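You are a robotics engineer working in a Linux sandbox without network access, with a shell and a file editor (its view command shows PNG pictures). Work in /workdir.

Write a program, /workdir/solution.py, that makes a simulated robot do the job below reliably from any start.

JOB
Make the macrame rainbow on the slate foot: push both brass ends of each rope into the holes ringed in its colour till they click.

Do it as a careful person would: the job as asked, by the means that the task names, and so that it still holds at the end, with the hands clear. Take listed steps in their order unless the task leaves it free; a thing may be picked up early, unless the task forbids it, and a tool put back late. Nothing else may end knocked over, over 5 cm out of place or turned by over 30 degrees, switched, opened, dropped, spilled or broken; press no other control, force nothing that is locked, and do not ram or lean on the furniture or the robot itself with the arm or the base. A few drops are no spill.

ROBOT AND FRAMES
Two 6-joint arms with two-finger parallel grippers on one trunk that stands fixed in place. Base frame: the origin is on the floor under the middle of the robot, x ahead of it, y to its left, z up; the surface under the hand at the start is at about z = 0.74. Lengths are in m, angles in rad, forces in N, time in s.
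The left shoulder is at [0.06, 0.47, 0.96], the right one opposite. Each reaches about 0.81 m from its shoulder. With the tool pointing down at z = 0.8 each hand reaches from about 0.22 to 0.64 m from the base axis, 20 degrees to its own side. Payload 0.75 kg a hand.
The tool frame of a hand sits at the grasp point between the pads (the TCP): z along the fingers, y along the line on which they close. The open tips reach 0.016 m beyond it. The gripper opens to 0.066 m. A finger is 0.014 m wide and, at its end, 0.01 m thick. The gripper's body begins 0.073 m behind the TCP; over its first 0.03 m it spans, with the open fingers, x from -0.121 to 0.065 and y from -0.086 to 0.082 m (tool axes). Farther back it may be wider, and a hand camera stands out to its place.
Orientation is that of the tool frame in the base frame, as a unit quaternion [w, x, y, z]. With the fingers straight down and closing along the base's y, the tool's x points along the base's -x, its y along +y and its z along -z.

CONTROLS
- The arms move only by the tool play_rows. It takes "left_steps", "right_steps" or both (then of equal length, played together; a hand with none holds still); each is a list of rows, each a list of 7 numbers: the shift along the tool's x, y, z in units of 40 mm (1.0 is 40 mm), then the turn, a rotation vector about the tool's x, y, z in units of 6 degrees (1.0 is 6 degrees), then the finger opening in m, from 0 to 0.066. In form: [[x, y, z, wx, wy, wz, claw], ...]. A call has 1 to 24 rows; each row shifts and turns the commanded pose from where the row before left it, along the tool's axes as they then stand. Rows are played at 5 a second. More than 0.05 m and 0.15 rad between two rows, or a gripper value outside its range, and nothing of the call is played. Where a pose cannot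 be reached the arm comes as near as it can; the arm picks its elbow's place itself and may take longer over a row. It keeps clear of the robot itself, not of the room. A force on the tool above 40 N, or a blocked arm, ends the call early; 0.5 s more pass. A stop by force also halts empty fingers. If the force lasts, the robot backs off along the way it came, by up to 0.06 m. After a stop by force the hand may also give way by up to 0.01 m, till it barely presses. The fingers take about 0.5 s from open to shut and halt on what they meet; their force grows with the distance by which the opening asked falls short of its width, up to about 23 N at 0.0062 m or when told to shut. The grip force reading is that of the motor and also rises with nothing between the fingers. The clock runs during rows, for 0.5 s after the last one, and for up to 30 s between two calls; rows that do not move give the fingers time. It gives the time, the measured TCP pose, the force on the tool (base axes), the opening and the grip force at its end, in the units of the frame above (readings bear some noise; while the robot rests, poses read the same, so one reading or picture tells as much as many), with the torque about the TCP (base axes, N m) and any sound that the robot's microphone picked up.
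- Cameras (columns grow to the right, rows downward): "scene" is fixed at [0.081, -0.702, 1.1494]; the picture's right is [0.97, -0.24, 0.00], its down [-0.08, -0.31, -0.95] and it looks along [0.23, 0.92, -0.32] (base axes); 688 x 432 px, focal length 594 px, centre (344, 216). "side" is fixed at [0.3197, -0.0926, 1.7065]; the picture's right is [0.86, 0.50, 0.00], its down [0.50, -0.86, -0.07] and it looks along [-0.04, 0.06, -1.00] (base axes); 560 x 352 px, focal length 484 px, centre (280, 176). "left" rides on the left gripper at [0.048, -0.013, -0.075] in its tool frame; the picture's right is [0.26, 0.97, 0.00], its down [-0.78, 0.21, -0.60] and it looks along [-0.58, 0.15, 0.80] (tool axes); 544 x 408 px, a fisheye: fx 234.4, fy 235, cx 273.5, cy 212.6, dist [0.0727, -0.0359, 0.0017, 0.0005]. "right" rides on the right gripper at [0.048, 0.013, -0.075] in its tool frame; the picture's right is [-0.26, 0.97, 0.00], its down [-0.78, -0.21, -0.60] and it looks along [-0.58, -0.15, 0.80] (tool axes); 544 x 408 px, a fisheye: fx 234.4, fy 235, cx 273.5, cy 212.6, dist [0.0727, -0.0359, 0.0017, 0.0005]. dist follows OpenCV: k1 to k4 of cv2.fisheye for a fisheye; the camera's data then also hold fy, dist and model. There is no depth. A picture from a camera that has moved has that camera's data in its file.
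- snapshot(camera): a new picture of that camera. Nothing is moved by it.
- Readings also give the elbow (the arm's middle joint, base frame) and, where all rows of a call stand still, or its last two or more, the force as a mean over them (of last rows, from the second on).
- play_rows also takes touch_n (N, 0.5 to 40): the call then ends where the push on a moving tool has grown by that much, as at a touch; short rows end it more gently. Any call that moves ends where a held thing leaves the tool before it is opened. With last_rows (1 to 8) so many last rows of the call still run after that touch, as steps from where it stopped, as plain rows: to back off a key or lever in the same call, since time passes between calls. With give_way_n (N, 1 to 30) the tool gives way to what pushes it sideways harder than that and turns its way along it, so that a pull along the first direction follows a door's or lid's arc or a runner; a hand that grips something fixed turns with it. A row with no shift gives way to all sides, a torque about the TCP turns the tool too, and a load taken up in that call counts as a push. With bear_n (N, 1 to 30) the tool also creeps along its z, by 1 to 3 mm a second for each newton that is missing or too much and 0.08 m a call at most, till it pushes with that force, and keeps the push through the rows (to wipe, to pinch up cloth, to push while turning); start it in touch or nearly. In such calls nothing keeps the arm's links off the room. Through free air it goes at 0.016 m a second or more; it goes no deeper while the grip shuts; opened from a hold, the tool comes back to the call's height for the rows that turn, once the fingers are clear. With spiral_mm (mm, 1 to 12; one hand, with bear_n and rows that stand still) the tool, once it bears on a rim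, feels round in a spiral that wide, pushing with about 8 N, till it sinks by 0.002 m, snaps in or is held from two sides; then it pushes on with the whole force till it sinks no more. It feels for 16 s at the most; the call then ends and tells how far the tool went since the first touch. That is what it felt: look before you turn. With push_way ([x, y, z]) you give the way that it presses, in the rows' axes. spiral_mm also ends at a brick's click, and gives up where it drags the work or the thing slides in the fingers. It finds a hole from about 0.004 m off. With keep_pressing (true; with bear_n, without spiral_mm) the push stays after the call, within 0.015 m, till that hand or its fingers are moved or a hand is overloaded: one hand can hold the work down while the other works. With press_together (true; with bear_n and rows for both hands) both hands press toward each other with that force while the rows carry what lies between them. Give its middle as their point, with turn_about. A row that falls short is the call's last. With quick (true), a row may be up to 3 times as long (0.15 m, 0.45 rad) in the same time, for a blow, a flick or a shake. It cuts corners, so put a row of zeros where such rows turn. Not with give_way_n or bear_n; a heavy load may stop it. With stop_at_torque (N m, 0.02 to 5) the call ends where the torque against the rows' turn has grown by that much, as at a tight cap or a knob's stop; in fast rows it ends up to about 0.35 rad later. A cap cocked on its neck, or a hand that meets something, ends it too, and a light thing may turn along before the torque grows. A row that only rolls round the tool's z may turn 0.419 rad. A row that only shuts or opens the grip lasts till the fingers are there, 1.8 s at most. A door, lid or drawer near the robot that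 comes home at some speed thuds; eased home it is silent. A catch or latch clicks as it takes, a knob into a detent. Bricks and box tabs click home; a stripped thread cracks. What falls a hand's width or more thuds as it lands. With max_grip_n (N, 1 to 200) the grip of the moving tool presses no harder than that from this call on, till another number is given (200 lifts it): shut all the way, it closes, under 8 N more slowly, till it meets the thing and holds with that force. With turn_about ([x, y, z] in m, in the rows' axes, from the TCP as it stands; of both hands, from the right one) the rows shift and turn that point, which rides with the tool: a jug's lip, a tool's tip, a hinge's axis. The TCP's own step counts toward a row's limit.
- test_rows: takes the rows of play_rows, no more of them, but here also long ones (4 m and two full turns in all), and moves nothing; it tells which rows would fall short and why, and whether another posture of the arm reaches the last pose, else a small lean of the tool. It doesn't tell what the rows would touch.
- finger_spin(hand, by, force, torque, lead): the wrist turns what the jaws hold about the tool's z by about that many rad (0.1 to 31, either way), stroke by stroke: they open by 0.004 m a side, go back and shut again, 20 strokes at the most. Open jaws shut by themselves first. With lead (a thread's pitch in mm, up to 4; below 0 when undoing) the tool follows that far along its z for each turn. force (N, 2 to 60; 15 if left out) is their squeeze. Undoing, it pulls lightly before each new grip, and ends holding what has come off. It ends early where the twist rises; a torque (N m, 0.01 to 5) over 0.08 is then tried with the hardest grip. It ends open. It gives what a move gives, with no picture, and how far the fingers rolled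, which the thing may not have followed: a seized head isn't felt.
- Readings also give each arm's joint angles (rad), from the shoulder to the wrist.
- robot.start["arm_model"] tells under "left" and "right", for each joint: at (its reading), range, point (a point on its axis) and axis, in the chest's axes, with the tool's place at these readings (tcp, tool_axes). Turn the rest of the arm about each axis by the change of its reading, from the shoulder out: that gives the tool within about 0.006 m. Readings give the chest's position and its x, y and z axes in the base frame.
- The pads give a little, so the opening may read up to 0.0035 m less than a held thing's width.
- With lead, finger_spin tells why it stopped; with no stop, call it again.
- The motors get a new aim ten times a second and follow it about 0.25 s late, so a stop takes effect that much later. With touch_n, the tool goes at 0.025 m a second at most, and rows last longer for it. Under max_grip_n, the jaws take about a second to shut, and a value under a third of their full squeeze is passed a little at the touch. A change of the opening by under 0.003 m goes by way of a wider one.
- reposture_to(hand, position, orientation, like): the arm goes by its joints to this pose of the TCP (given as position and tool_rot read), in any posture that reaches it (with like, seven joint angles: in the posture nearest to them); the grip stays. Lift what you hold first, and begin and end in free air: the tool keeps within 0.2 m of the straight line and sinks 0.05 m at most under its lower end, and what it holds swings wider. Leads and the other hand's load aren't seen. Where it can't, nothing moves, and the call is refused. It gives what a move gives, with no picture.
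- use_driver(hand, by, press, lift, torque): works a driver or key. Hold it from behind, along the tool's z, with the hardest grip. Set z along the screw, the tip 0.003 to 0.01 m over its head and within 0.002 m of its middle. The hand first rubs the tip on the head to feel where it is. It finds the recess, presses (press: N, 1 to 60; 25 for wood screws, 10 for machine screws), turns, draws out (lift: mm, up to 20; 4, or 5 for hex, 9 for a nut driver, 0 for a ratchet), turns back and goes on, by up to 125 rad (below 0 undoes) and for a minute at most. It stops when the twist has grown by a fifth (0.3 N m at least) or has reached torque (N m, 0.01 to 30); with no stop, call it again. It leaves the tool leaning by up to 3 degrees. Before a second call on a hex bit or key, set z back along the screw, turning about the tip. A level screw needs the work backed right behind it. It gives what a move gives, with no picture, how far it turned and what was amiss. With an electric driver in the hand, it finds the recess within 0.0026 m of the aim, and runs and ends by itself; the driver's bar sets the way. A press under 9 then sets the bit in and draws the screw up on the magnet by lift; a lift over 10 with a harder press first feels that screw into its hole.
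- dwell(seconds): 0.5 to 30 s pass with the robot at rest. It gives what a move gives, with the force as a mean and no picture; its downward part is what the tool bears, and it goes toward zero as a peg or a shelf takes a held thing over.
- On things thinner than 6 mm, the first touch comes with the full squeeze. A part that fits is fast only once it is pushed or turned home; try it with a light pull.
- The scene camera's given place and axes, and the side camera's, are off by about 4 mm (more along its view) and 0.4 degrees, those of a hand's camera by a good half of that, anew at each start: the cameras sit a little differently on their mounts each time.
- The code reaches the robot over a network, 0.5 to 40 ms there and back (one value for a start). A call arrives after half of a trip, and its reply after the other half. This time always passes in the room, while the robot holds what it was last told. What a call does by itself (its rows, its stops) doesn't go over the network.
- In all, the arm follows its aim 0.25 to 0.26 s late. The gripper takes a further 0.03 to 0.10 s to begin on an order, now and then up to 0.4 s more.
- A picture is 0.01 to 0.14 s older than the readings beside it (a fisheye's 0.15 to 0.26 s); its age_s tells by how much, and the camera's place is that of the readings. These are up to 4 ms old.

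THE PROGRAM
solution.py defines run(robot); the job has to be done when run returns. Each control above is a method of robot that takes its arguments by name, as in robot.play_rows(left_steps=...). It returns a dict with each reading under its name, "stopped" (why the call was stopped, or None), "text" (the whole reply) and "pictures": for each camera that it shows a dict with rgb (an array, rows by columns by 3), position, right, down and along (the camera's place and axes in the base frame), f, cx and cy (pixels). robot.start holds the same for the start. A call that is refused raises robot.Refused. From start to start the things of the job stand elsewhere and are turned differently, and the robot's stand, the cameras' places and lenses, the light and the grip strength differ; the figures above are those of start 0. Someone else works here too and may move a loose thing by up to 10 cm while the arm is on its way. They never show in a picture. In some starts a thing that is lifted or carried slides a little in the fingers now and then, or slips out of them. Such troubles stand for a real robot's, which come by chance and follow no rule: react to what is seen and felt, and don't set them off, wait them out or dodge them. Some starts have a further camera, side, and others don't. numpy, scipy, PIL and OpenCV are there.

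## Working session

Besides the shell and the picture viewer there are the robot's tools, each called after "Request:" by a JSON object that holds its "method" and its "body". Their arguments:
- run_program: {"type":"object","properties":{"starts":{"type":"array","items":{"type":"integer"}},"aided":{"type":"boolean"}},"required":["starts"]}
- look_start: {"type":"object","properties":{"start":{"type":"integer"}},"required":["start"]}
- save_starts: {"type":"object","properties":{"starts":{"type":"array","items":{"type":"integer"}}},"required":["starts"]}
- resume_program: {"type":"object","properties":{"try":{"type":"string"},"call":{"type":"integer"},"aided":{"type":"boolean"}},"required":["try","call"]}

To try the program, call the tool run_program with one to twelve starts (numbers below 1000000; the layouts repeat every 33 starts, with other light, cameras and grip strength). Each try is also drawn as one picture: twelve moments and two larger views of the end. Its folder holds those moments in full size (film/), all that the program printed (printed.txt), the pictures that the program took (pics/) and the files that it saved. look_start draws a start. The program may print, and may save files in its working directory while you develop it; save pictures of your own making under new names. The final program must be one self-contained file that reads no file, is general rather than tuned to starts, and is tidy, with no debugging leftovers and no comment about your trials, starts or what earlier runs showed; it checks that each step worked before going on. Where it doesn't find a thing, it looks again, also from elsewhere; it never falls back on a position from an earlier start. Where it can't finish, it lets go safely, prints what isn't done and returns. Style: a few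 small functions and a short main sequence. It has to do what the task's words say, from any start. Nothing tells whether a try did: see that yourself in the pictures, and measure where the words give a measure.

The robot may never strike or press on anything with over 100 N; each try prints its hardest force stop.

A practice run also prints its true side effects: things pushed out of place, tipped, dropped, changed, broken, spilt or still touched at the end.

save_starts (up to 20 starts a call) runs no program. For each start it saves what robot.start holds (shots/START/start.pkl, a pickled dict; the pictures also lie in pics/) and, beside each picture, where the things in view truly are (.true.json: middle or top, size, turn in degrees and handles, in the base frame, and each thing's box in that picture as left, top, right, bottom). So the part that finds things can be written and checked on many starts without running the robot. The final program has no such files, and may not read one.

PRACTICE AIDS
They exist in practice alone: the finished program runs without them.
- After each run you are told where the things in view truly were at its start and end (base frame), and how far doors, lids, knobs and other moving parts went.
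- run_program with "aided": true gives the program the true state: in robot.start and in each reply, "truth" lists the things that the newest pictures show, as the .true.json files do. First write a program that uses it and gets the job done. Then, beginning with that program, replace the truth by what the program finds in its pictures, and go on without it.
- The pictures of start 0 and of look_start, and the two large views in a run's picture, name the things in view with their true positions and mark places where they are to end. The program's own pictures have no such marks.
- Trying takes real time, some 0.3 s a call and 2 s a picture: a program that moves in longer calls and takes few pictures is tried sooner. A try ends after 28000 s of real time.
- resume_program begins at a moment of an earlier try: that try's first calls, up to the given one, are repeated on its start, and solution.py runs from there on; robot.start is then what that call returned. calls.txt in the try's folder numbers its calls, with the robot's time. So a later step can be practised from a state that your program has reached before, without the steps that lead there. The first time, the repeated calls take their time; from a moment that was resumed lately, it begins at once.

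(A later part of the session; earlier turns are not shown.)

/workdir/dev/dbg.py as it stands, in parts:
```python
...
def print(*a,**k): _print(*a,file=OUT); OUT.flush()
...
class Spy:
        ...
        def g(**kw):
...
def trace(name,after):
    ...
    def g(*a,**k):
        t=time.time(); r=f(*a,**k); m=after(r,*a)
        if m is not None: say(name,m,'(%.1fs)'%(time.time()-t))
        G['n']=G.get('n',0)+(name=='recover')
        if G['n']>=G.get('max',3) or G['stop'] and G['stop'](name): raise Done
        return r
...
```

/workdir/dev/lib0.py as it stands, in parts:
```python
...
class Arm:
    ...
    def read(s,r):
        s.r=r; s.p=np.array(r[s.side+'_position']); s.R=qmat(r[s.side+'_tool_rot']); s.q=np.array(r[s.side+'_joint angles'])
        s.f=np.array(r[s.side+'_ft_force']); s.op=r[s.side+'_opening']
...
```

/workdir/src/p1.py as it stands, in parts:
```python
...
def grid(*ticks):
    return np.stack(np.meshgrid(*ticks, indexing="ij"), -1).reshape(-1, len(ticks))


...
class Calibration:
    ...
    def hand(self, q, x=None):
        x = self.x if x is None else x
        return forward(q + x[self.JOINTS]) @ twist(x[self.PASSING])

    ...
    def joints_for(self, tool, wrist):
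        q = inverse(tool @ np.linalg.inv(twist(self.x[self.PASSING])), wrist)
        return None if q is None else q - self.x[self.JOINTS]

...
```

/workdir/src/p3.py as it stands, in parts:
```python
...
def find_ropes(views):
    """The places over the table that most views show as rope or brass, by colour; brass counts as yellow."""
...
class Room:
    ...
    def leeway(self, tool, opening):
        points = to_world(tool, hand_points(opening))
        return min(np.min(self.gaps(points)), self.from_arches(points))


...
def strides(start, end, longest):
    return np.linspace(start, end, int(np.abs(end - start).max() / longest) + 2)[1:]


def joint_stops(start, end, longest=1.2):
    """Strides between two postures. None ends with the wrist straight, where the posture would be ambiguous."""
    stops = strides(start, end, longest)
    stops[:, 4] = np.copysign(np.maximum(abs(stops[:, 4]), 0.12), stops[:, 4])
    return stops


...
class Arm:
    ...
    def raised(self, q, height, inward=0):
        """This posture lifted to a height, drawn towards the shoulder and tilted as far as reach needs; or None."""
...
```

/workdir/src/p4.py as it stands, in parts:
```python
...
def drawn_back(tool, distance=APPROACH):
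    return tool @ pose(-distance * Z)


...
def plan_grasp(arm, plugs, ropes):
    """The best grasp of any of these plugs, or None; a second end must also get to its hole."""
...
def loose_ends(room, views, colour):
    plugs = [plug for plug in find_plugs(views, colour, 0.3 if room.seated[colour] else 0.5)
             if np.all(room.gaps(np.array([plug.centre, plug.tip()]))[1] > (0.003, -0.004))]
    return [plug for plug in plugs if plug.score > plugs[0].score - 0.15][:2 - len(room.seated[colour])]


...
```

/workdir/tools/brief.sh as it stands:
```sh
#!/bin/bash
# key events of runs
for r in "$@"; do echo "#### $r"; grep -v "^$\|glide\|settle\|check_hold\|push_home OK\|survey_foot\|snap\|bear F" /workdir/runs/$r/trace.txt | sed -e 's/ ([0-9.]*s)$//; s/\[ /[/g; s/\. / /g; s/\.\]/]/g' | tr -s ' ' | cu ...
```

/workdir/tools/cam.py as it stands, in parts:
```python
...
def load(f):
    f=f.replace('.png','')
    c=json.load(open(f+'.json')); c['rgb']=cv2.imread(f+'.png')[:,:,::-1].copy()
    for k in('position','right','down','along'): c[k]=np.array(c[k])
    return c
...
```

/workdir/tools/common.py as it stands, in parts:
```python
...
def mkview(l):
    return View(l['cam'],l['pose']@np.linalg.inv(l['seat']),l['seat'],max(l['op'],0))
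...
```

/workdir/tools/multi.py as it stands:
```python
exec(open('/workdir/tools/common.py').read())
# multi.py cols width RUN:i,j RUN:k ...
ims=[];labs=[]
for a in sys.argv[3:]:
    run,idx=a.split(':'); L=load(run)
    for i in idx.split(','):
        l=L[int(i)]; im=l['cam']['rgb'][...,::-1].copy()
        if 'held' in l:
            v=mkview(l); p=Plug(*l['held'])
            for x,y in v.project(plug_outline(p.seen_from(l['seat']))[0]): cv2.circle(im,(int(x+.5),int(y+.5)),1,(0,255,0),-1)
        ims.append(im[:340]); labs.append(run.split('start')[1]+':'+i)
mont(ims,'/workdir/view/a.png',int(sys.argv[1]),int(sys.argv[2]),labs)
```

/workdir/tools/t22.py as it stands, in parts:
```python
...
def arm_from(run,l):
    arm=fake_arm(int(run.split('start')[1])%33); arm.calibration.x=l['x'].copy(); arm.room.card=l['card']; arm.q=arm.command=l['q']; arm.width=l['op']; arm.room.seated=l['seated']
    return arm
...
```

```bash
cd /workdir; python tools/multi.py 3 544 030_start10:72,73,74,77,78,79,80,81,82; cp view/a.png view/b.png; tools/brief.sh 030_start4 | sed -n '22,200p'
```

```text
[175 265s v34] enter_hole probe -1.0 depth 4.3 tip [ 0.9 -92.6 -4.3]
[176 270s v34] press True depth 14.3
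[189 285s v36] inspect {'red': {1, -1}, 'yellow': set(), 'blue': set()}
[209 303s v42] loose_ends yellow 0.71@[343 -9 749][0 1 -0] 0.60@[300 -12 748][0 1 0]
[215 314s v44] loose_ends yellow 0.85@[343 -9 748][0 1 -0] 0.74@[301 -11 748][0 1 -0]
[215 314s v44] plan_grasp cost 0.67 at [343 -9 748] (foot [-148 58 -24]) ax [0.02 1 -0.02] z [0 0.46 -0.89] op 0.019 wrist 1
[222 333s v45] refine_plug moved [-0 -0.2 0.2] score 0.89 close 0.92
[228 342s v46] pick_up held [1 -0.2 13.1] ang 66 fit 0.61 w 0.0143
[236 352s v48] hanging_side side -1
[247 365s v49] carry_first heading 0 side 1
[260 383s v51] enter_hole probe -1.0 depth 4.7 tip [-0 63.9 -4.7]
[261 389s v51] press True depth 13.9
[279 408s v54] loose_ends yellow 0.54@[446 -54 782][-0.6 0.1 -0.8]
[286 420s v56] loose_ends yellow 0.80@[443 -54 767][-0.3 0.1 -1 ]
[286 420s v56] plan_grasp cost 1.61 at [443 -54 767] (foot [-49 11 -5]) ax [-0.26 0.06 -0.96] z [0.73 0.07 -0.68] op 0.019 wrist 1
[289 431s v57] refine_plug moved [-0.4 -0.1 0.3] score 0.87 close 0.91
yellow rope: something is in the fingers' way
[297 444s v57] recover opening 0.066
[316 463s v61] loose_ends yellow 0.58@[447 -50 774][-0.3 0.2 -0.9]
[323 475s v63] loose_ends yellow 0.72@[444 -49 768][-0.3 0.1 -0.9]
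[323 475s v63] plan_grasp cost 1.74 at [444 -49 768] (foot [-49 15 -4]) ax [-0.32 0.06 -0.94] z [0.68 0.05 -0.73] op 0.019 wrist 1
[327 489s v64] refine_plug moved [0.2 0.2 -0.3] score 0.81 close 0.91
yellow rope: something is in the fingers' way
[335 502s v64] recover opening 0.066
[347 511s v68] loose_ends yellow 0.47@[448 -44 786][-0.6 0.3 -0.7]
[353 521s v70] loose_ends yellow 0.53@[447 -43 764][-0.3 0.2 -0.9]
[353 521s v70] plan_grasp cost 1.91 at [447 -43 764] (foot [-47 22 -8]) ax [-0.28 0.2 -0.94] z [0.72 0.17 -0.67] op 0.019 wrist 1
[356 531s v71] refine_plug moved [-0.7 -0 0.6] score 0.66 close 0.89
yellow rope: something is in the fingers' way
[366 546s v71] recover opening 0.066
[377 556s v74] loose_ends yellow 0.82@[447 -34 766][-0.3 0.2 -0.9]
[377 556s v74] plan_grasp cost 1.69 at [447 -34 766] (foot [-48 31 -6]) ax [-0.26 0.18 -0.95] z [0.73 0.14 -0.67] op 0.019 wrist 1
[380 566s v75] refine_plug moved [-1.4 -0.7 0.6] score 0.92 close 0.91
[386 575s v76] pick_up held [0.7 -0.1 15.7] ang 75 fit 0.23 w 0.0142
 [388 578.5 reposture_to] {'stopped': 'stopped (right hand): the held thing left the tool; the commanded pose is now the measured one', 'stopped (right hand)': 'the held 
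yellow rope: the arm fell short: stopped (right hand): the held thing left the tool; the commanded pose is now the measured one
[394 587s v76] recover opening 0.066
[415 608s v80] loose_ends yellow 0.43@[449 -44 780][-0.4 0.3 -0.9]
[422 620s v82] loose_ends yellow 0.53@[445 -44 772][-0.3 0.3 -0.9]
[422 620s v82] plan_grasp cost 1.36 at [445 -44 772] (foot [-50 22 -0]) ax [-0.3 0.27 -0.91] z [0.7 0.13 -0.7 ] op 0.019 wrist -1
[429 639s v83] refine_plug moved [-1.3 1.5 -3.1] score 0.63 close 0.90
yellow rope: something is in the fingers' way
[437 652s v83] recover opening 0.066
[451 664s v87] loose_ends yellow 0.54@[450 -36 774][-0.5 0.3 -0.8]
[457 674s v89] loose_ends yellow 0.68@[448 -35 766][-0.3 0.3 -0.9]
[457 674s v89] plan_grasp cost 1.80 at [448 -35 766] (foot [-48 31 -6]) ax [-0.26 0.27 -0.92] z [0.73 0.22 -0.65] op 0.019 wrist 1
[460 685s v90] refine_plug moved [0.1 -0 -0 ] score 0.77 close 0.91
yellow rope: something is in the fingers' way
[469 700s v90] recover opening 0.066
[480 710s v93] loose_ends yellow 0.81@[439 -21 765][-0.2 0.3 -0.9]
[480 710s v93] plan_grasp cost 0.66 at [439 -21 765] (foot [-58 45 -7]) ax [-0.18 0.33 -0.93] z [0.71 -0.14 -0.69] op 0.019 wrist 1
[483 718s v94] refine_plug moved [-4.4 0.3 6.1] score 0.73 close 0.87
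yellow rope: the plug is not where it was seen
[483 718s v94] recover opening 0.066
SEATED {'red': {1, -1}, 'yellow': {1}, 'blue': set()}
```

View /workdir/view/b.png

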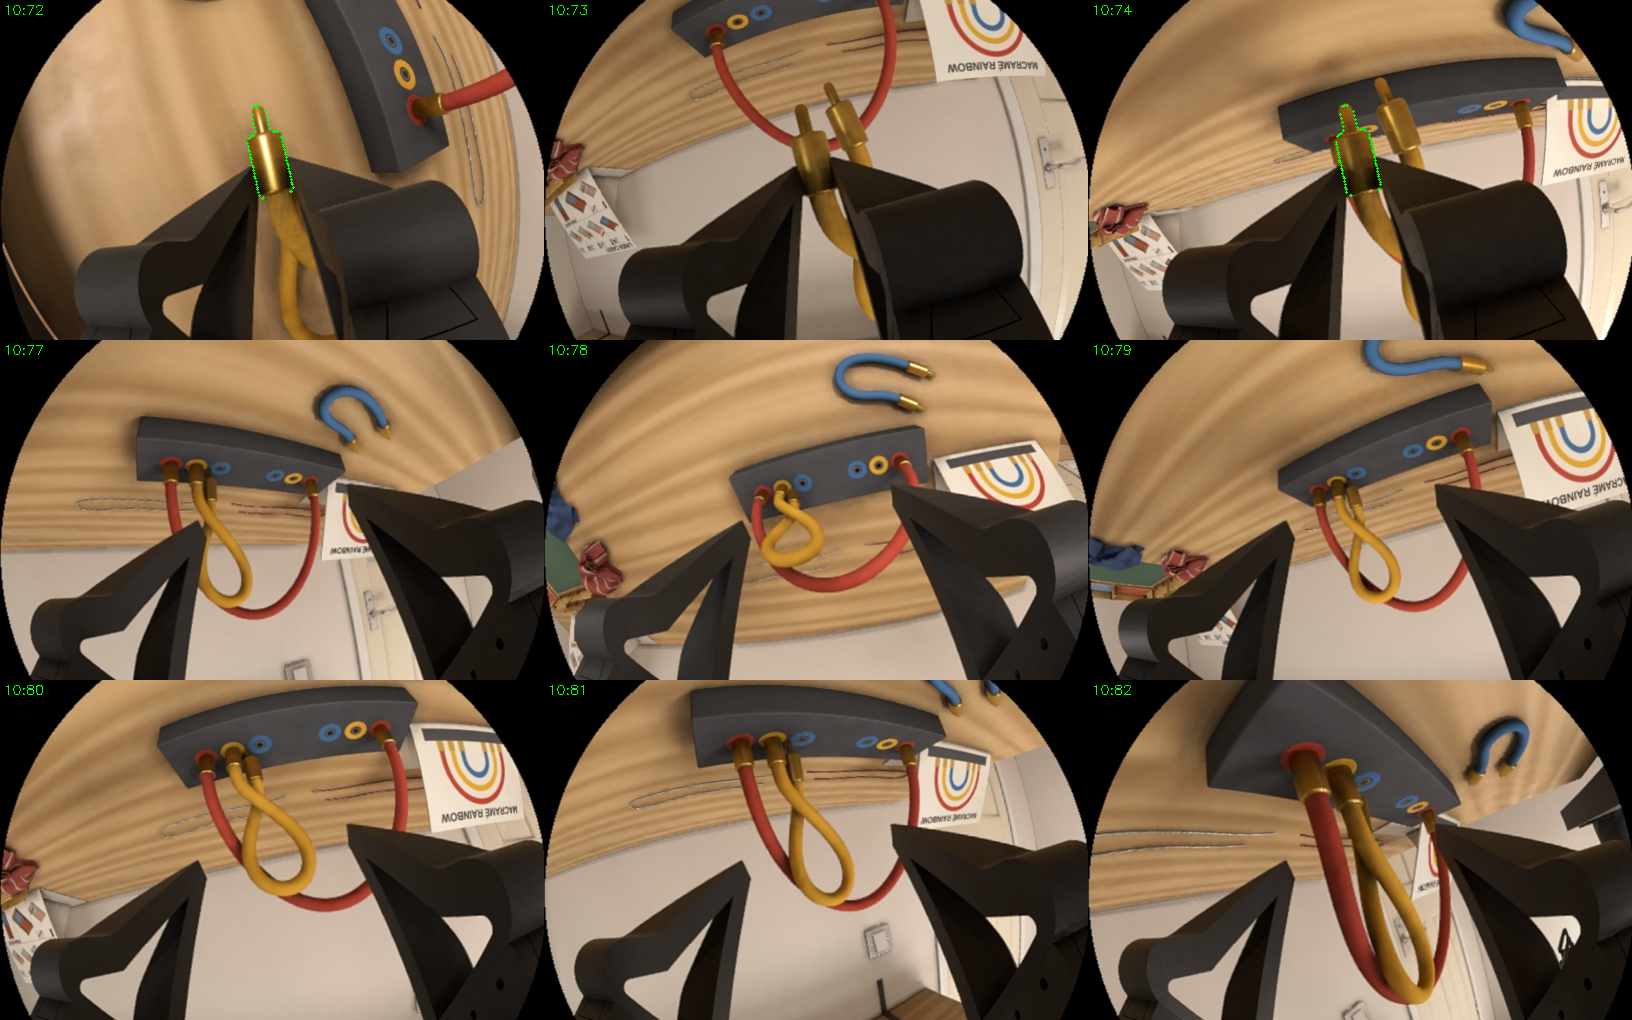

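```bash
cd /workdir; python tools/multi.py 3 544 030_start4:48,49,52,53,55,57,64,75,76; grep -n -B6 -A1 "fingers' way" runs/030_start4/trace.txt | cut -c1-170 | head -60;  grep -n -B4 -A1 "fingers' way" runs/030_start10/trace.txt | cut -c1-170
```

```text
100-[279 408s v54] loose_ends yellow 0.54@[446. -54. 782.][-0.6  0.1 -0.8] (6.6s)
101-[286 420s v56] loose_ends yellow 0.80@[443. -54. 767.][-0.3  0.1 -1. ] (6.6s)
102-[286 420s v56] plan_grasp cost 1.61 at [443. -54. 767.] (foot [-49.  11.  -5.]) ax [-0.26  0.06 -0.96] z [ 0.73  0.07 -0.68] op 0.019 wrist 1 (1.2s)
103-[289 431s v57] refine_plug moved [-0.4 -0.1  0.3] score 0.87 close 0.91 (0.6s)
104-[290 434s v57]      settle miss [-0.6 -0.2  0.1] [-0.1  0.3 -0.1] F [-4. -5.  3.]
105-[291 436s v57]      glide miss [-5.9  4.2  4.6] [-0.4 -0.5  0. ] F [-14. -12.  14.]
106:yellow rope: something is in the fingers' way
107-[295 441s v57]      glide miss [ 2.3 -0.6  1.8] [ 0.1 -0.3  0. ] F [ 4.  6. -5.]
--
110-[316 463s v61] loose_ends yellow 0.58@[447. -50. 774.][-0.3  0.2 -0.9] (11.8s)
111-[323 475s v63] loose_ends yellow 0.72@[444. -49. 768.][-0.3  0.1 -0.9] (14.2s)
112-[323 475s v63] plan_grasp cost 1.74 at [444. -49. 768.] (foot [-49.  15.  -4.]) ax [-0.32  0.06 -0.94] z [ 0.68  0.05 -0.73] op 0.019 wrist 1 (1.5s)
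113-[327 489s v64] refine_plug moved [ 0.2  0.2 -0.3] score 0.81 close 0.91 (0.3s)
114-[328 492s v64]      settle miss [ 0.1 -0.5  0.3] [-0.1 -0.1 -0.1] F [-4. -7.  3.]
115-[329 494s v64]      glide miss [-6.9  7.1  6. ] [-0.6 -0.2 -0.3] F [-13. -14.  13.]
116:yellow rope: something is in the fingers' way
117-[333 499s v64]      glide miss [ 2.8  1.2 -0.5] [ 0.1 -0.2  0.1] F [ 4.  9. -5.]
--
120-[347 511s v68] loose_ends yellow 0.47@[448. -44. 786.][-0.6  0.3 -0.7] (7.4s)
121-[353 521s v70] loose_ends yellow 0.53@[447. -43. 764.][-0.3  0.2 -0.9] (5.0s)
122-[353 521s v70] plan_grasp cost 1.91 at [447. -43. 764.] (foot [-47.  22.  -8.]) ax [-0.28  0.2  -0.94] z [ 0.72  0.17 -0.67] op 0.019 wrist 1 (2.1s)
123-[356 531s v71] refine_plug moved [-0.7 -0.   0.6] score 0.66 close 0.89 (0.2s)
124-[359 536s v71]      settle miss [-0.1 -0.3  0.6] [ 0.  -0.1  0.6] F [ 4.  8. -5.]
125-[360 538s v71]      glide miss [-6.9  6.2  1.5] [-0.8  0.2 -0.6] F [-9. -8.  7.]
126:yellow rope: something is in the fingers' way
127-[364 543s v71]      glide miss [1.3 0.5 0.9] [-0.3 -0.2  0.1] F [ 3.  5. -5.]
--
142-[415 608s v80] loose_ends yellow 0.43@[449. -44. 780.][-0.4  0.3 -0.9] (15.9s)
143-[422 620s v82] loose_ends yellow 0.53@[445. -44. 772.][-0.3  0.3 -0.9] (10.1s)
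144-[422 620s v82] plan_grasp cost 1.36 at [445. -44. 772.] (foot [-50.  22.  -0.]) ax [-0.3   0.27 -0.91] z [ 0.7   0.13 -0.7 ] op 0.019 wrist -1 (2.3s)
145-[429 639s v83] refine_plug moved [-1.3  1.5 -3.1] score 0.63 close 0.90 (0.3s)
146-[430 642s v83]      settle miss [-1.  -0.6 -0.7] [ 0.1  0.4 -0.1] F [-4. -6.  4.]
147-[431 644s v83]      glide miss [-7.   6.4  2.4] [-0.5 -0.1  0. ] F [-11. -10.   8.]
148:yellow rope: something is in the fingers' way
149-[435 649s v83]      glide miss [ 1.3 -1.1  0.7] [ 0.  -0.2  0. ] F [ 4.  7. -5.]
--
152-[451 664s v87] loose_ends yellow 0.54@[450. -36. 774.][-0.5  0.3 -0.8] (5.7s)
153-[457 674s v89] loose_ends yellow 0.68@[448. -35. 766.][-0.3  0.3 -0.9] (7.2s)
154-[457 674s v89] plan_grasp cost 1.80 at [448. -35. 766.] (foot [-48.  31.  -6.]) ax [-0.26  0.27 -0.92] z [ 0.73  0.22 -0.65] op 0.019 wrist 1 (2.8s)
155-[460 685s v90] refine_plug moved [ 0.1 -0.  -0. ] score 0.77 close 0.91 (0.4s)
156-[462 690s v90]      settle miss [-0.2  0.7  1.1] [-0.2  0.1 -0.2] F [-1.  0. -5.]
157-[463 692s v90]      glide miss [-11.7   9.    1.9] [-1.   0.6 -0.5] F [-14.  -9.  10.]
158:yellow rope: something is in the fingers' way
159-[467 697s v90]      glide miss [ 0.4 -0.1 -1.6] [ 0.3  0.2 -0.2] F [ 4.  7. -5.]
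68-[182 254s v37] plan_grasp cost 0.83 at [300.  15. 748.] (foot [-158.   67.  -24.]) ax [0.04 1.   0.  ] z [ 0.01  0.47 -0.88] op 0.019 wrist 1 (1.2s)
69-[189 268s v38] refine_plug moved [ 0.   0.  -0.1] score 0.96 close 0.97 (0.5s)
70-[191 272s v38]      settle miss [1.1 0.1 0.3] [-0.1 -0.1  0.2] F [-3. -6.  2.]
71-[192 274s v38]      glide miss [ 4.6  5.2 11.9] [-0.8  1.  -0.1] F [-5. -8. 14.]
72:yellow rope: something is in the fingers' way
73-[196 278s v38]      glide miss [ 1.3 -0.9 -2.5] [ 0.  -0.2  0.1] F [ 3.  6. -5.]
--
88-[261 377s v52] plan_grasp cost 0.97 at [ 350. -112.  748.] (foot [-108.  -59.  -24.]) ax [ 0.22  0.97 -0.01] z [ 0.13  0.44 -0.89] op 0.019 wrist 1 (1.3s)
89-[268 398s v53] refine_plug moved [-0.2  0.   0.2] score 0.80 close 0.81 (0.3s)
90-[270 402s v53]      settle miss [ 0.4  0.8 -0.3] [-0.   0.1 -0. ] F [-4. -4.  2.]
91-[271 404s v53]      glide miss [ 8.3  6.2 14.6] [-0.9  1.8 -0.1] F [-6. -8. 18.]
92:yellow rope: something is in the fingers' way
93-[275 409s v53]      glide miss [-0.2 -0.5 -0.1] [-0.3 -0.3  0.4] F [ 3.  4. -6.]
```

View /workdir/view/a.png

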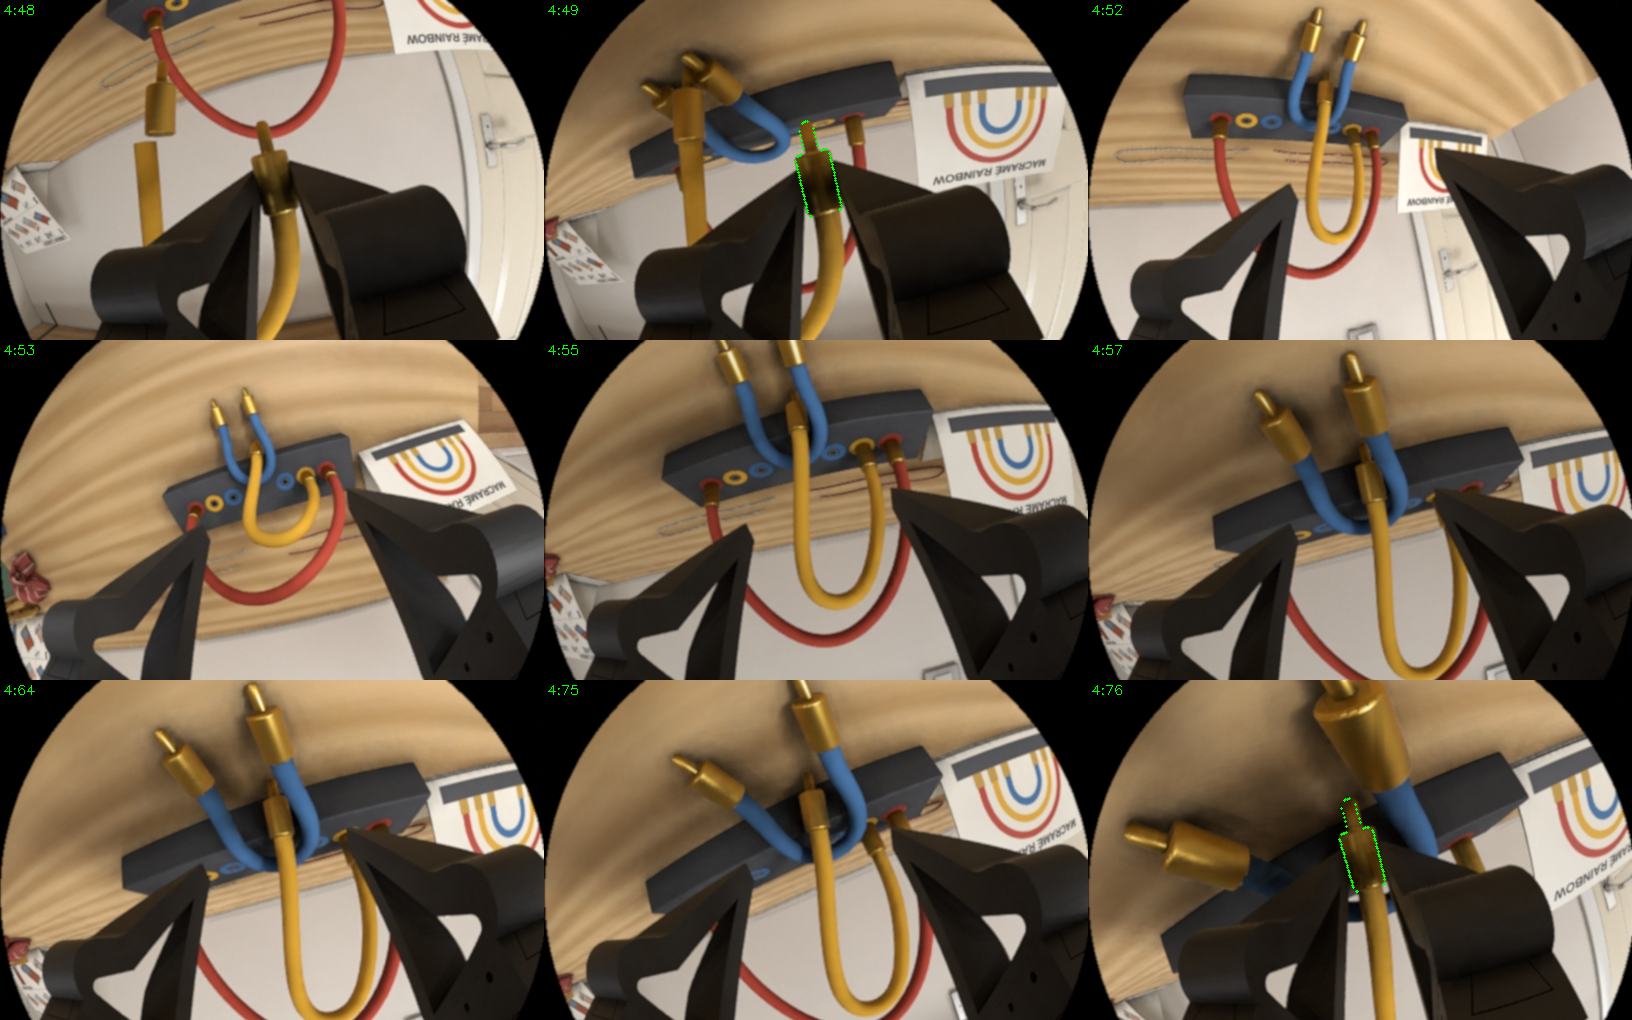

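```bash
cd /workdir; cat > /tmp/g.py <<'E'
import re,glob,sys
import numpy as np
rows=[]
for f in sorted(sum([glob.glob('/workdir/runs/%s_*/trace.txt'%r) for r in sys.argv[1:]],[])):
    L=open(f).read().split('\n'); cur=None
    for i,l in enumerate(L):
        if 'plan_grasp cost' in l: 
            m=re.search(r'cost ([\d.]+) at \[(.*?)\].*op ([\d.]+)',l); cur=dict(run=f.split('/')[-2],cost=float(m[1]),z=float(m[2].split()[2]),op=float(m[3]),res='-',miss=None,held=None,press=None)
        if 'plan_drag' in l or 'plan_rehang cost' in l: pass
        if 'drag_clear' in l: cur=None
        if cur is None: continue
        if 'refine_plug' in l: rows.append(cur); cur['v']=re.search(r'v(\d+)',l)[1]
        if 'glide miss' in l and cur['miss'] is None and 'v' in cur: cur['miss']=re.search(r'miss \[(.*?)\]',l)[1]; cur['F']=re.search(r'F \[(.*?)\]',l)[1]
        if 'pick_up held' in l: cur['held']=re.search(r'held \[(.*?)\]',l)[1]; cur['res']='ok'
        if ' press ' in l and cur['press'] is None: cur['press']=l.split('press')[1].split('(')[0]
        if 'rope: ' in l: cur['res']+=' '+l.split('rope: ')[1][:28]; cur=None
for op in (0.019,0.029):
  for lying in (1,0):
    R=[r for r in rows if r['op']==op and (r['z']<754)==lying]
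    hz=[float(r['held'].split()[2]) for r in R if r['held']]
    print(op,'lying' if lying else 'standing',len(R),'way',sum('fingers' in r['res'] for r in R),'held z pct',np.percentile(hz,[10,50,75,90,100]).round(1) if hz else None)
for r in rows:
    if r['res']!='ok' or float(r['held'].split()[2])>16: print(r['run'],r['v'],r['cost'],r['z'],r['op'],'miss',r['miss'],'F',r.get('F'),'held',r['held'],r['press'],r['res'])
E
python /tmp/g.py 029 030 | tr -s ' '
```

```text
0.019 lying 13 way 4 held z pct [11.6 13.8 18.2 19.1 20.5]
0.019 standing 29 way 5 held z pct [11.2 12.6 13.8 14.2 15.7]
0.029 lying 66 way 8 held z pct [12.3 13.4 14.9 15.3 18.1]
0.029 standing 43 way 1 held z pct [10.1 11.8 12.9 14.1 16.3]
029_start0 12 1.15 800.0 0.029 miss None F None held None None - the plug is not where it was
029_start0 90 0.0 749.0 0.029 miss 1.6 -0.2 1.5 F -5. -9. 7. held 2.1 0.1 12.3 True depth 13.4 ok no loose end can be gripped
029_start10 43 1.22 748.0 0.029 miss 5.1 4.6 12.2 F -3. -8. 14. held None None - something is in the fingers'
029_start10 58 0.74 751.0 0.029 miss 5.8 1.4 12. F -8. -11. 24. held None None - something is in the fingers'
029_start10 75 0.99 748.0 0.029 miss 9.1 5.1 14.5 F -6. -11. 28. held None None - something is in the fingers'
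029_start10 84 0.92 748.0 0.029 miss 6.5 3.8 13.6 F -7. -11. 25. held None None - something is in the fingers'
029_start10 99 0.78 748.0 0.029 miss 5.4 -4.6 11.3 F -8. -11. 27. held None None - something is in the fingers'
029_start10 114 1.24 748.0 0.029 miss 13. -0.4 15.5 F -5. -9. 27. held None None - something is in the fingers'
029_start11 10 0.69 750.0 0.029 miss 7.5 4.7 12.5 F -5. -10. 17. held None None - something is in the fingers'
029_start15 57 0.1 751.0 0.029 miss 0.2 -0.9 3.2 F -8. -13. 9. held 0.9 -0.2 17.8 True depth 19.3 ok
029_start16 18 0.56 748.0 0.029 miss 0.7 -2. 2.6 F -12. -9. 22. held 3. -0.6 18.1 True depth 23.4 ok
029_start18 57 0.21 749.0 0.029 miss 0.3 0.9 1.5 F -5. -6. 6. held 1.3 -0.3 12.6 True depth 13.8 ok the arm fell short: it took 
029_start21 10 1.1 750.0 0.021 miss 1.8 -1.3 3.6 F -5. -14. 11. held 2.2 -0.6 20.4 True depth 21.6 ok
029_start21 37 0.87 748.0 0.029 miss 6.2 5.2 13.7 F -4. -8. 21. held None None - something is in the fingers'
029_start21 76 0.13 749.0 0.029 miss 0.9 0.1 1.3 F -7. -9. 6. held 2.5 -0.2 12.1 True depth 12.9 ok no loose end can be gripped
029_start3 58 0.03 751.0 0.029 miss -0.9 -0.4 2.8 F -9. -12. 11. held 2.3 0. 15.2 None ok no clear way for the hand
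029_start3 67 0.0 750.0 0.029 miss -2.3 -2. 2.5 F -8. -11. 10. held 6.4 0.2 13.9 True depth 14.8 ok no loose end can be gripped
029_start5 16 0.15 748.0 0.029 miss 2.1 0.6 1.3 F -6. -6. 8. held 2.9 -0.2 12.9 True depth 21.7 ok the arm fell short: it took 
029_start5 64 0.55 749.0 0.029 miss 0.2 -1.3 2.8 F -6. -9. 10. held 3.2 0.1 15.5 None ok the arm fell short: stopped 
029_start5 75 0.14 749.0 0.029 miss 0. -3.9 0.8 F -5. -7. 7. held 6.7 -0. 11.5 True depth 22.2 ok the arm fell short: it took 
029_start7 58 2.07 768.0 0.029 miss -0.9 1.7 6. F -8. -6. 13. held None None - the fingers did not close on
029_start9 10 0.76 751.0 0.029 miss 1.5 -2.9 3.1 F -5. -13. 12. held 7. -0.2 17. True depth 26.0 ok
029_start9 56 0.14 750.0 0.029 miss -0.8 -1. 0.9 F -4. -6. 4. held 3.3 -0.2 12.2 True depth 18.2 ok no loose end can be gripped
030_start0 48 1.02 748.0 0.019 miss 0.5 2.3 5.7 F 7. 9. 2. held 4.4 -0.1 18.2 True depth 13.9 ok
030_start10 38 0.83 748.0 0.019 miss 4.6 5.2 11.9 F -5. -8. 14. held None None - something is in the fingers'
030_start10 53 0.97 748.0 0.019 miss 8.3 6.2 14.6 F -6. -8. 18. held None None - something is in the fingers'
030_start10 70 0.36 752.0 0.019 miss -3.2 -2.4 3.8 F -15. -18. 25. held 4.8 -0.2 18.8 True depth 15.7 ok
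030_start10 82 2.85 802.0 0.019 miss None F None held None None - the plug is not where it was
030_start10 89 2.38 801.0 0.019 miss None F None held None None - the plug is not where it was
030_start10 96 2.58 801.0 0.019 miss None F None held None None - the plug is not where it was
030_start10 102 2.5 802.0 0.019 miss None F None held None None - the plug is not where it was
030_start10 109 3.15 801.0 0.019 miss None F None held None None - the plug is not where it was
030_start13 29 0.38 788.0 0.029 miss 0.2 -1.1 1.9 F -6. -8. 2. held 3. 0.1 16.3 True depth 14.7 ok
030_start14 12 1.3 748.0 0.019 miss 6.1 0. 7.9 F 3. -5. 16. held None None - something is in the fingers'
030_start14 62 1.09 768.0 0.029 miss -0.2 -0.4 -1.1 F -3. -4. 4. held 4. -0.1 11.8 True depth 15.2 ok it was not found on the tabl
030_start19 19 1.07 748.0 0.019 miss 6.1 2.1 11.7 F -12. -13. 31. held None None - something is in the fingers'
030_start19 89 0.14 748.0 0.029 miss 0.2 -2.3 2.7 F -10. -10. 19. held 3.9 -0.1 15.4 None ok the plug slipped out of the 
030_start21 10 1.31 748.0 0.019 miss 2.2 0.1 3.7 F -5. -13. 9. held 1.3 -0.7 20.5 False depth 22.5 ok the plug has slid too far be
030_start4 57 1.61 767.0 0.019 miss -5.9 4.2 4.6 F -14. -12. 14. held None None - something is in the fingers'
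030_start4 64 1.74 768.0 0.019 miss -6.9 7.1 6. F -13. -14. 13. held None None - something is in the fingers'
030_start4 71 1.91 764.0 0.019 miss -6.9 6.2 1.5 F -9. -8. 7. held None None - something is in the fingers'
030_start4 75 1.69 766.0 0.019 miss -3.8 2.9 0.7 F -6. -7. 6. held 0.7 -0.1 15.7 None ok the arm fell short: stopped 
030_start4 83 1.36 772.0 0.019 miss -7. 6.4 2.4 F -11. -10. 8. held None None - something is in the fingers'
030_start4 90 1.8 766.0 0.019 miss -11.7 9. 1.9 F -14. -9. 10. held None None - something is in the fingers'
030_start4 94 0.66 765.0 0.019 miss None F None held None None - the plug is not where it was
030_start9 32 0.82 748.0 0.019 miss 2.5 -0.3 2.3 F -5. -8. 5. held 1.5 -0.3 13.9 None ok the arm fell short: stopped 
```

```bash
cd /workdir; cat > /tmp/a.py <<'E'
exec(open('/workdir/tools/t22.py').read().split("if __name__")[0])
run='030_start12'; L=load(run); k=64; l=L[k]; arm=arm_from(run,l)
views=[mkview(L[i]) for i in l['survey']]
plugs=loose_ends(arm.room,views,'blue'); ropes=find_ropes(views); g=plan_grasp(arm,plugs,ropes)
tool=drawn_back(g.tool); goal=arm.calibration.joints_for(tool,g.wrist); print(arm.q,goal,arm.tool[:3,3],tool[:3,3])
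for room, inward, height in grid([0.012], [0, 0.06], [0, 0.95, 1.0, 1.06]):
    stops = [arm.q, arm.raised(arm.q, height, inward), arm.raised(goal, height), goal]
    print(inward,height,[None if q is None else q.round(2) for q in stops[1:3]])
    if any(q is None for q in stops): continue
    for first, second in zip(stops, stops[1:]):
        way = [first, *joint_stops(first, second)]
        way = np.vstack([first, *(strides(*pair, 0.06) for pair in zip(way, way[1:]))])
        gaps = np.array([arm.room.leeway(arm.calibration.hand(q), arm.width) for q in way]); print('    ',gaps[[0,-1]],gaps.min(),gaps.argmin(),len(gaps))
E
python /tmp/a.py; cat tools/fake.py
```

```text
[ 0.986  0.702  1.144 -0.202  1.659 -0.649] [0.614 0.361 2.071 0.77  0.597 1.442] [ 0.352 -0.106  0.888] [ 0.345 -0.173  0.812]
0.0 0.0 [array([ 0.99,  0.7 ,  1.14, -0.2 ,  1.66, -0.65]), array([0.61, 0.36, 2.07, 0.77, 0.6 , 1.44])]
     [0.048 0.048] 0.04820792792909155 0 2
     [0.048 0.003] -0.019961680001839864 23 37
     [0.003 0.003] 0.003062878018293878 1 2
0.0 0.95 [array([ 0.99,  0.65,  1.02, -0.21,  1.83, -0.69]), array([0.61, 0.08, 1.92, 0.52, 0.96, 1.79])]
     [0.048 0.07 ] 0.04820792792909155 0 4
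     [0.07  0.065] 0.06501343913136004 42 43
     [0.065 0.003] 0.0007518593285800179 6 8
0.0 1.0 [array([ 0.99,  0.65,  0.86, -0.22,  1.98, -0.74]), array([0.61, 0.03, 1.81, 0.47, 1.11, 1.87])]
     [0.048 0.098] 0.04820792792909155 0 7
     [0.098 0.098] 0.0934683495182086 10 46
     [0.098 0.003] -0.0005415850625788143 7 10
0.0 1.06 [array([ 0.99,  0.35,  1.12, -0.2 ,  1.66, -0.65]), array([ 0.61, -0.  ,  1.64,  0.44,  1.29,  1.95])]
     [0.048 0.154] 0.04820792792909155 0 7
     [0.154 0.149] 0.14468852193046083 16 46
     [0.149 0.003] -0.002440025540545395 10 13
0.06 0.0 [array([ 1.  ,  0.5 ,  1.51, -0.2 ,  1.51, -0.6 ]), array([0.61, 0.36, 2.07, 0.77, 0.6 , 1.44])]
     [0.048 0.074] 0.04820792792909155 0 8
     [0.074 0.003] -0.01296216621342363 25 35
     [0.003 0.003] 0.003062878018293878 1 2
0.06 0.95 [array([ 1.  ,  0.43,  1.41, -0.2 ,  1.68, -0.64]), array([0.61, 0.08, 1.92, 0.52, 0.96, 1.79])]
     [0.048 0.097] 0.04820792792909155 0 6
     [0.097 0.065] 0.06501343913136004 42 43
     [0.065 0.003] 0.0007518593285800179 6 8
0.06 1.0 [array([ 1.  ,  0.39,  1.29, -0.2 ,  1.82, -0.68]), array([0.61, 0.03, 1.81, 0.47, 1.11, 1.87])]
     [0.048 0.12 ] 0.04820792792909155 0 7
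     [0.12  0.098] 0.09829465844039041 45 46
     [0.098 0.003] -0.0005415850625788143 7 10
0.06 1.06 [array([ 1.  ,  0.39,  1.09, -0.22,  2.01, -0.73]), array([ 0.61, -0.  ,  1.64,  0.44,  1.29,  1.95])]
     [0.048 0.163] 0.04820792792909155 0 7
     [0.163 0.149] 0.14875594575723025 45 46
     [0.149 0.003] -0.002440025540545395 10 13
exec(open('/workdir/tools/common.py').read())
import json
def things(s):
    T={}
    for f in glob.glob(f'/workdir/shots/{s}/pics/*.true.json'):
        for t in json.load(open(f))['things']: T[(t['name'],tuple(t['centre']))]=t
    return list(T.values())
class R: pass
def fake_arm(s):
    r=R(); r.start=pickle.load(open(f'/workdir/shots/{s}/start.pkl','rb')); arm=Arm(r); T=things(s)
    f=[t for t in T if 'slate' in t['name']][0]; c=[t for t in T if 'card' in t['name']][0]
    arm.calibration.x[18:]=[*f['centre'][:2],np.radians((f['yaw']+180)%180-90)]
    arm.room.card=pose((*c['centre'][:2],TABLE),turn(Z*np.radians((c['yaw']+180)%180-90)))
    return arm
```

```bash
cd /workdir; python tools/multi.py 3 544 030_start10:38,53,70 030_start14:12 030_start19:19 029_start11:10 029_start21:37 030_start21:10 030_start0:48
```

```text
(no output)
```

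View /workdir/view/a.png

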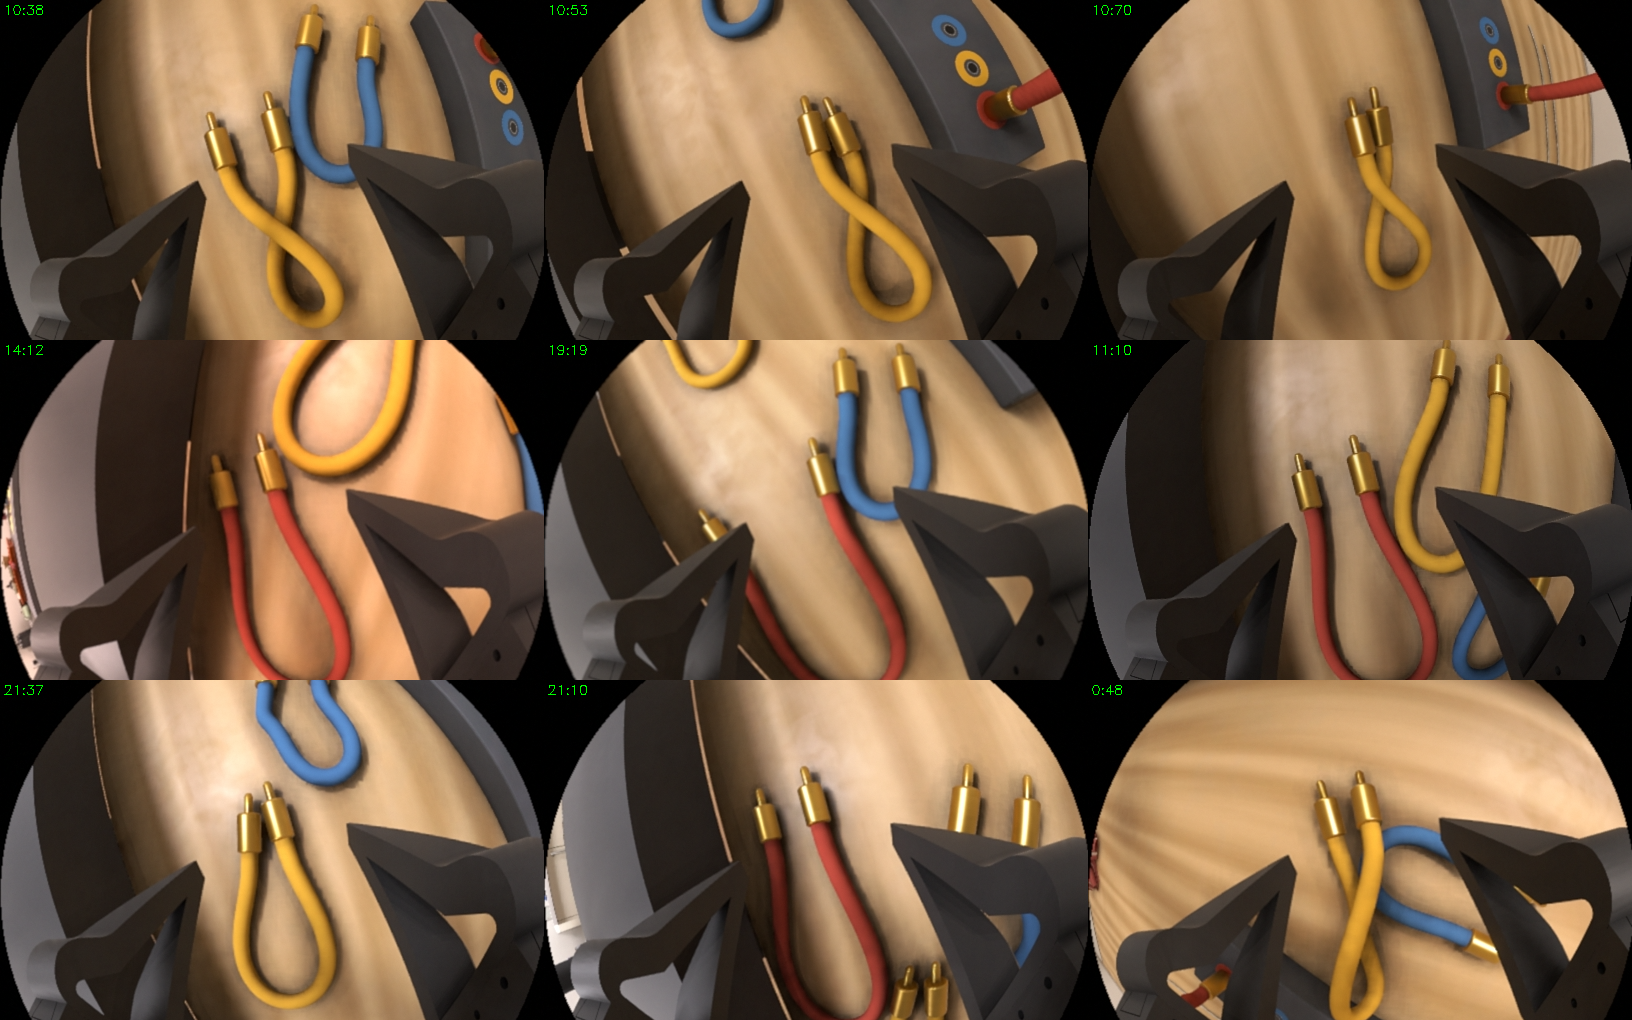

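```bash
cd /workdir; cat > /tmp/a.py <<'E'
import pickle,sys,numpy as np
# how far other ropes move while one is worked on
for run in sys.argv[1:]:
    L=pickle.load(open(f'/workdir/runs/{run}/log.pkl','rb')); last={}; out=[]
    for k,l in enumerate(L):
        job=[c for c,s in l['seated'].items() if len(s)<2]
        for t in l['truth'] or []:
            if t['name'].endswith('rope'):
                c=t['name'].split()[0]; p=np.array(t['centre'])
                if c in last and job and c!=job[0] and c in job and np.linalg.norm(p-last[c][0])>0.012:
                    out.append('%s v%d-%d (%s%d %s) ->foot %s'%(c,last[c][1],k,job[0],len(l['seated'][job[0]]),l['fn'][-2],(((p-l['foot'][:3,3])@l['foot'][:3,:3])*1000).round()))
                last[c]=(p,k)
    print(run,'; '.join(out))
E
python /tmp/a.py $(cd runs; ls -d 029_* 030_*); grep -h -B1 -A3 "press False" runs/02[6-9]_*/trace.txt runs/030_*/trace.txt | grep "press\|check_hold" | cut -c1-150; cat runs/02[6-9]_*/trace.txt runs/030_*/trace.txt | grep -c "press True"; grep -l "FOOT MOVED" runs/0[23]*/trace.txt
```

```text
029_start0 yellow v19-20 (red0 views_of) ->foot [-160. -138.  -14.]; yellow v30-31 (red0 g) ->foot [-94. -30.  -9.]
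029_start1 yellow v36-37 (red0 views_of) ->foot [-103.  -61.  -22.]
029_start10 
029_start11 yellow v10-11 (red0 views_of) ->foot [-190.   61.  -25.]
029_start15 yellow v12-13 (red0 g) ->foot [-185.   98.  -17.]
029_start16 blue v11-12 (red0 views_of) ->foot [-183.  -84.  -25.]
029_start18 
029_start21 
029_start3 
029_start5 
029_start7 
029_start9 
030_start0 yellow v11-12 (red0 views_of) ->foot [-161. -133.  -14.]; yellow v22-23 (red0 g) ->foot [-93. -22.  -9.]
030_start10 blue v38-39 (yellow0 views_of) ->foot [-108.   81.  -25.]
030_start12 
030_start13 yellow v11-12 (red0 views_of) ->foot [-80. -43. -25.]
030_start14 
030_start19 blue v19-20 (red0 views_of) ->foot [-119. -111.  -25.]
030_start2 
030_start21 
030_start4 blue v46-47 (yellow0 g) ->foot [-178.   -7.   22.]; blue v47-48 (yellow0 g) ->foot [-55.  12.   1.]; blue v90-91 (yellow1 views_of) ->foot [-76.  54.  -3.]
030_start5 
030_start7 
030_start9 blue v39-40 (yellow0 views_of) ->foot [-106.   69.  -25.]
[162 234s v26] press False depth 29.4 (70.6s)
[166 239s v27] check_hold c [ 4.   0.1 15.1] ang 57.5 yaw -0.1 fit 0.11 tip [ -2.9 -91.3  12.6] rings 88 F [ 1.  3. -5.] w 0.0143 (2.2s)
[202 308s v30] press False depth 10.7 (65.7s)
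[206 313s v31] check_hold c [-6.7  0.1  7.1] ang 35.4 yaw 0.0 fit 0.56 tip [ -7.3 -97.4   1.7] rings 24 F [  7.   8. -18.] w 0.0143 (2.8s)
[254 397s v36] press False depth 10.4 (69.0s)
[258 402s v37] check_hold c [-6.8  0.1  6.3] ang 29.9 yaw -0.3 fit 0.77 tip [  2.3 -89.5   8.4] rings 104 F [ 2.  2. -4.] w 0.0146 (3.9s)
[76 120s v15] press False depth 22.5 (57.2s)
[80 126s v16] check_hold c [-7.4 -0.3 10.6] ang 50.7 yaw 0.3 fit 0.53 tip [-17.4  87.8 -10.3] rings 12 F [ 10.  23. -25.] w 0.0141 (6.9s)
184
runs/025_start0/trace.txt
runs/025_start10/trace.txt
runs/025_start5/trace.txt
runs/027_start0/trace.txt
runs/027_start2/trace.txt
runs/028_start0/trace.txt
runs/029_start0/trace.txt
runs/029_start10/trace.txt
runs/029_start18/trace.txt
runs/030_start0/trace.txt
runs/030_start10/trace.txt
runs/030_start2/trace.txt
```

```bash
cd /workdir; grep -H "FOOT MOVED" runs/029_*/trace.txt runs/030_*/trace.txt | cut -c1-150; python tools/multi.py 4 450 030_start4:45,46,47,48 030_start0:11,12,22,23 030_start13:10,11,12,13
```

```text
runs/029_start0/trace.txt:[5 5s v1] FOOT MOVED [ 0.5023 -0.0615 -0.2088] [ 0.4949 -0.074  -0.2683]
runs/029_start10/trace.txt:[5 5s v1] FOOT MOVED [ 0.4445 -0.0434  0.0482] [ 0.4554 -0.0511  0.002 ]
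runs/029_start18/trace.txt:[5 6s v1] FOOT MOVED [ 0.5096 -0.1283  0.2859] [ 0.5087 -0.1471  0.2211]
runs/030_start0/trace.txt:[5 5s v1] FOOT MOVED [ 0.5027 -0.061  -0.2098] [ 0.4953 -0.0738 -0.2683]
runs/030_start10/trace.txt:[5 5s v1] FOOT MOVED [ 0.4446 -0.0437  0.0484] [ 0.4561 -0.0511  0.0021]
runs/030_start2/trace.txt:[5 5s v1] FOOT MOVED [ 0.5172 -0.0883 -0.1322] [ 0.508  -0.0799 -0.1077]
```

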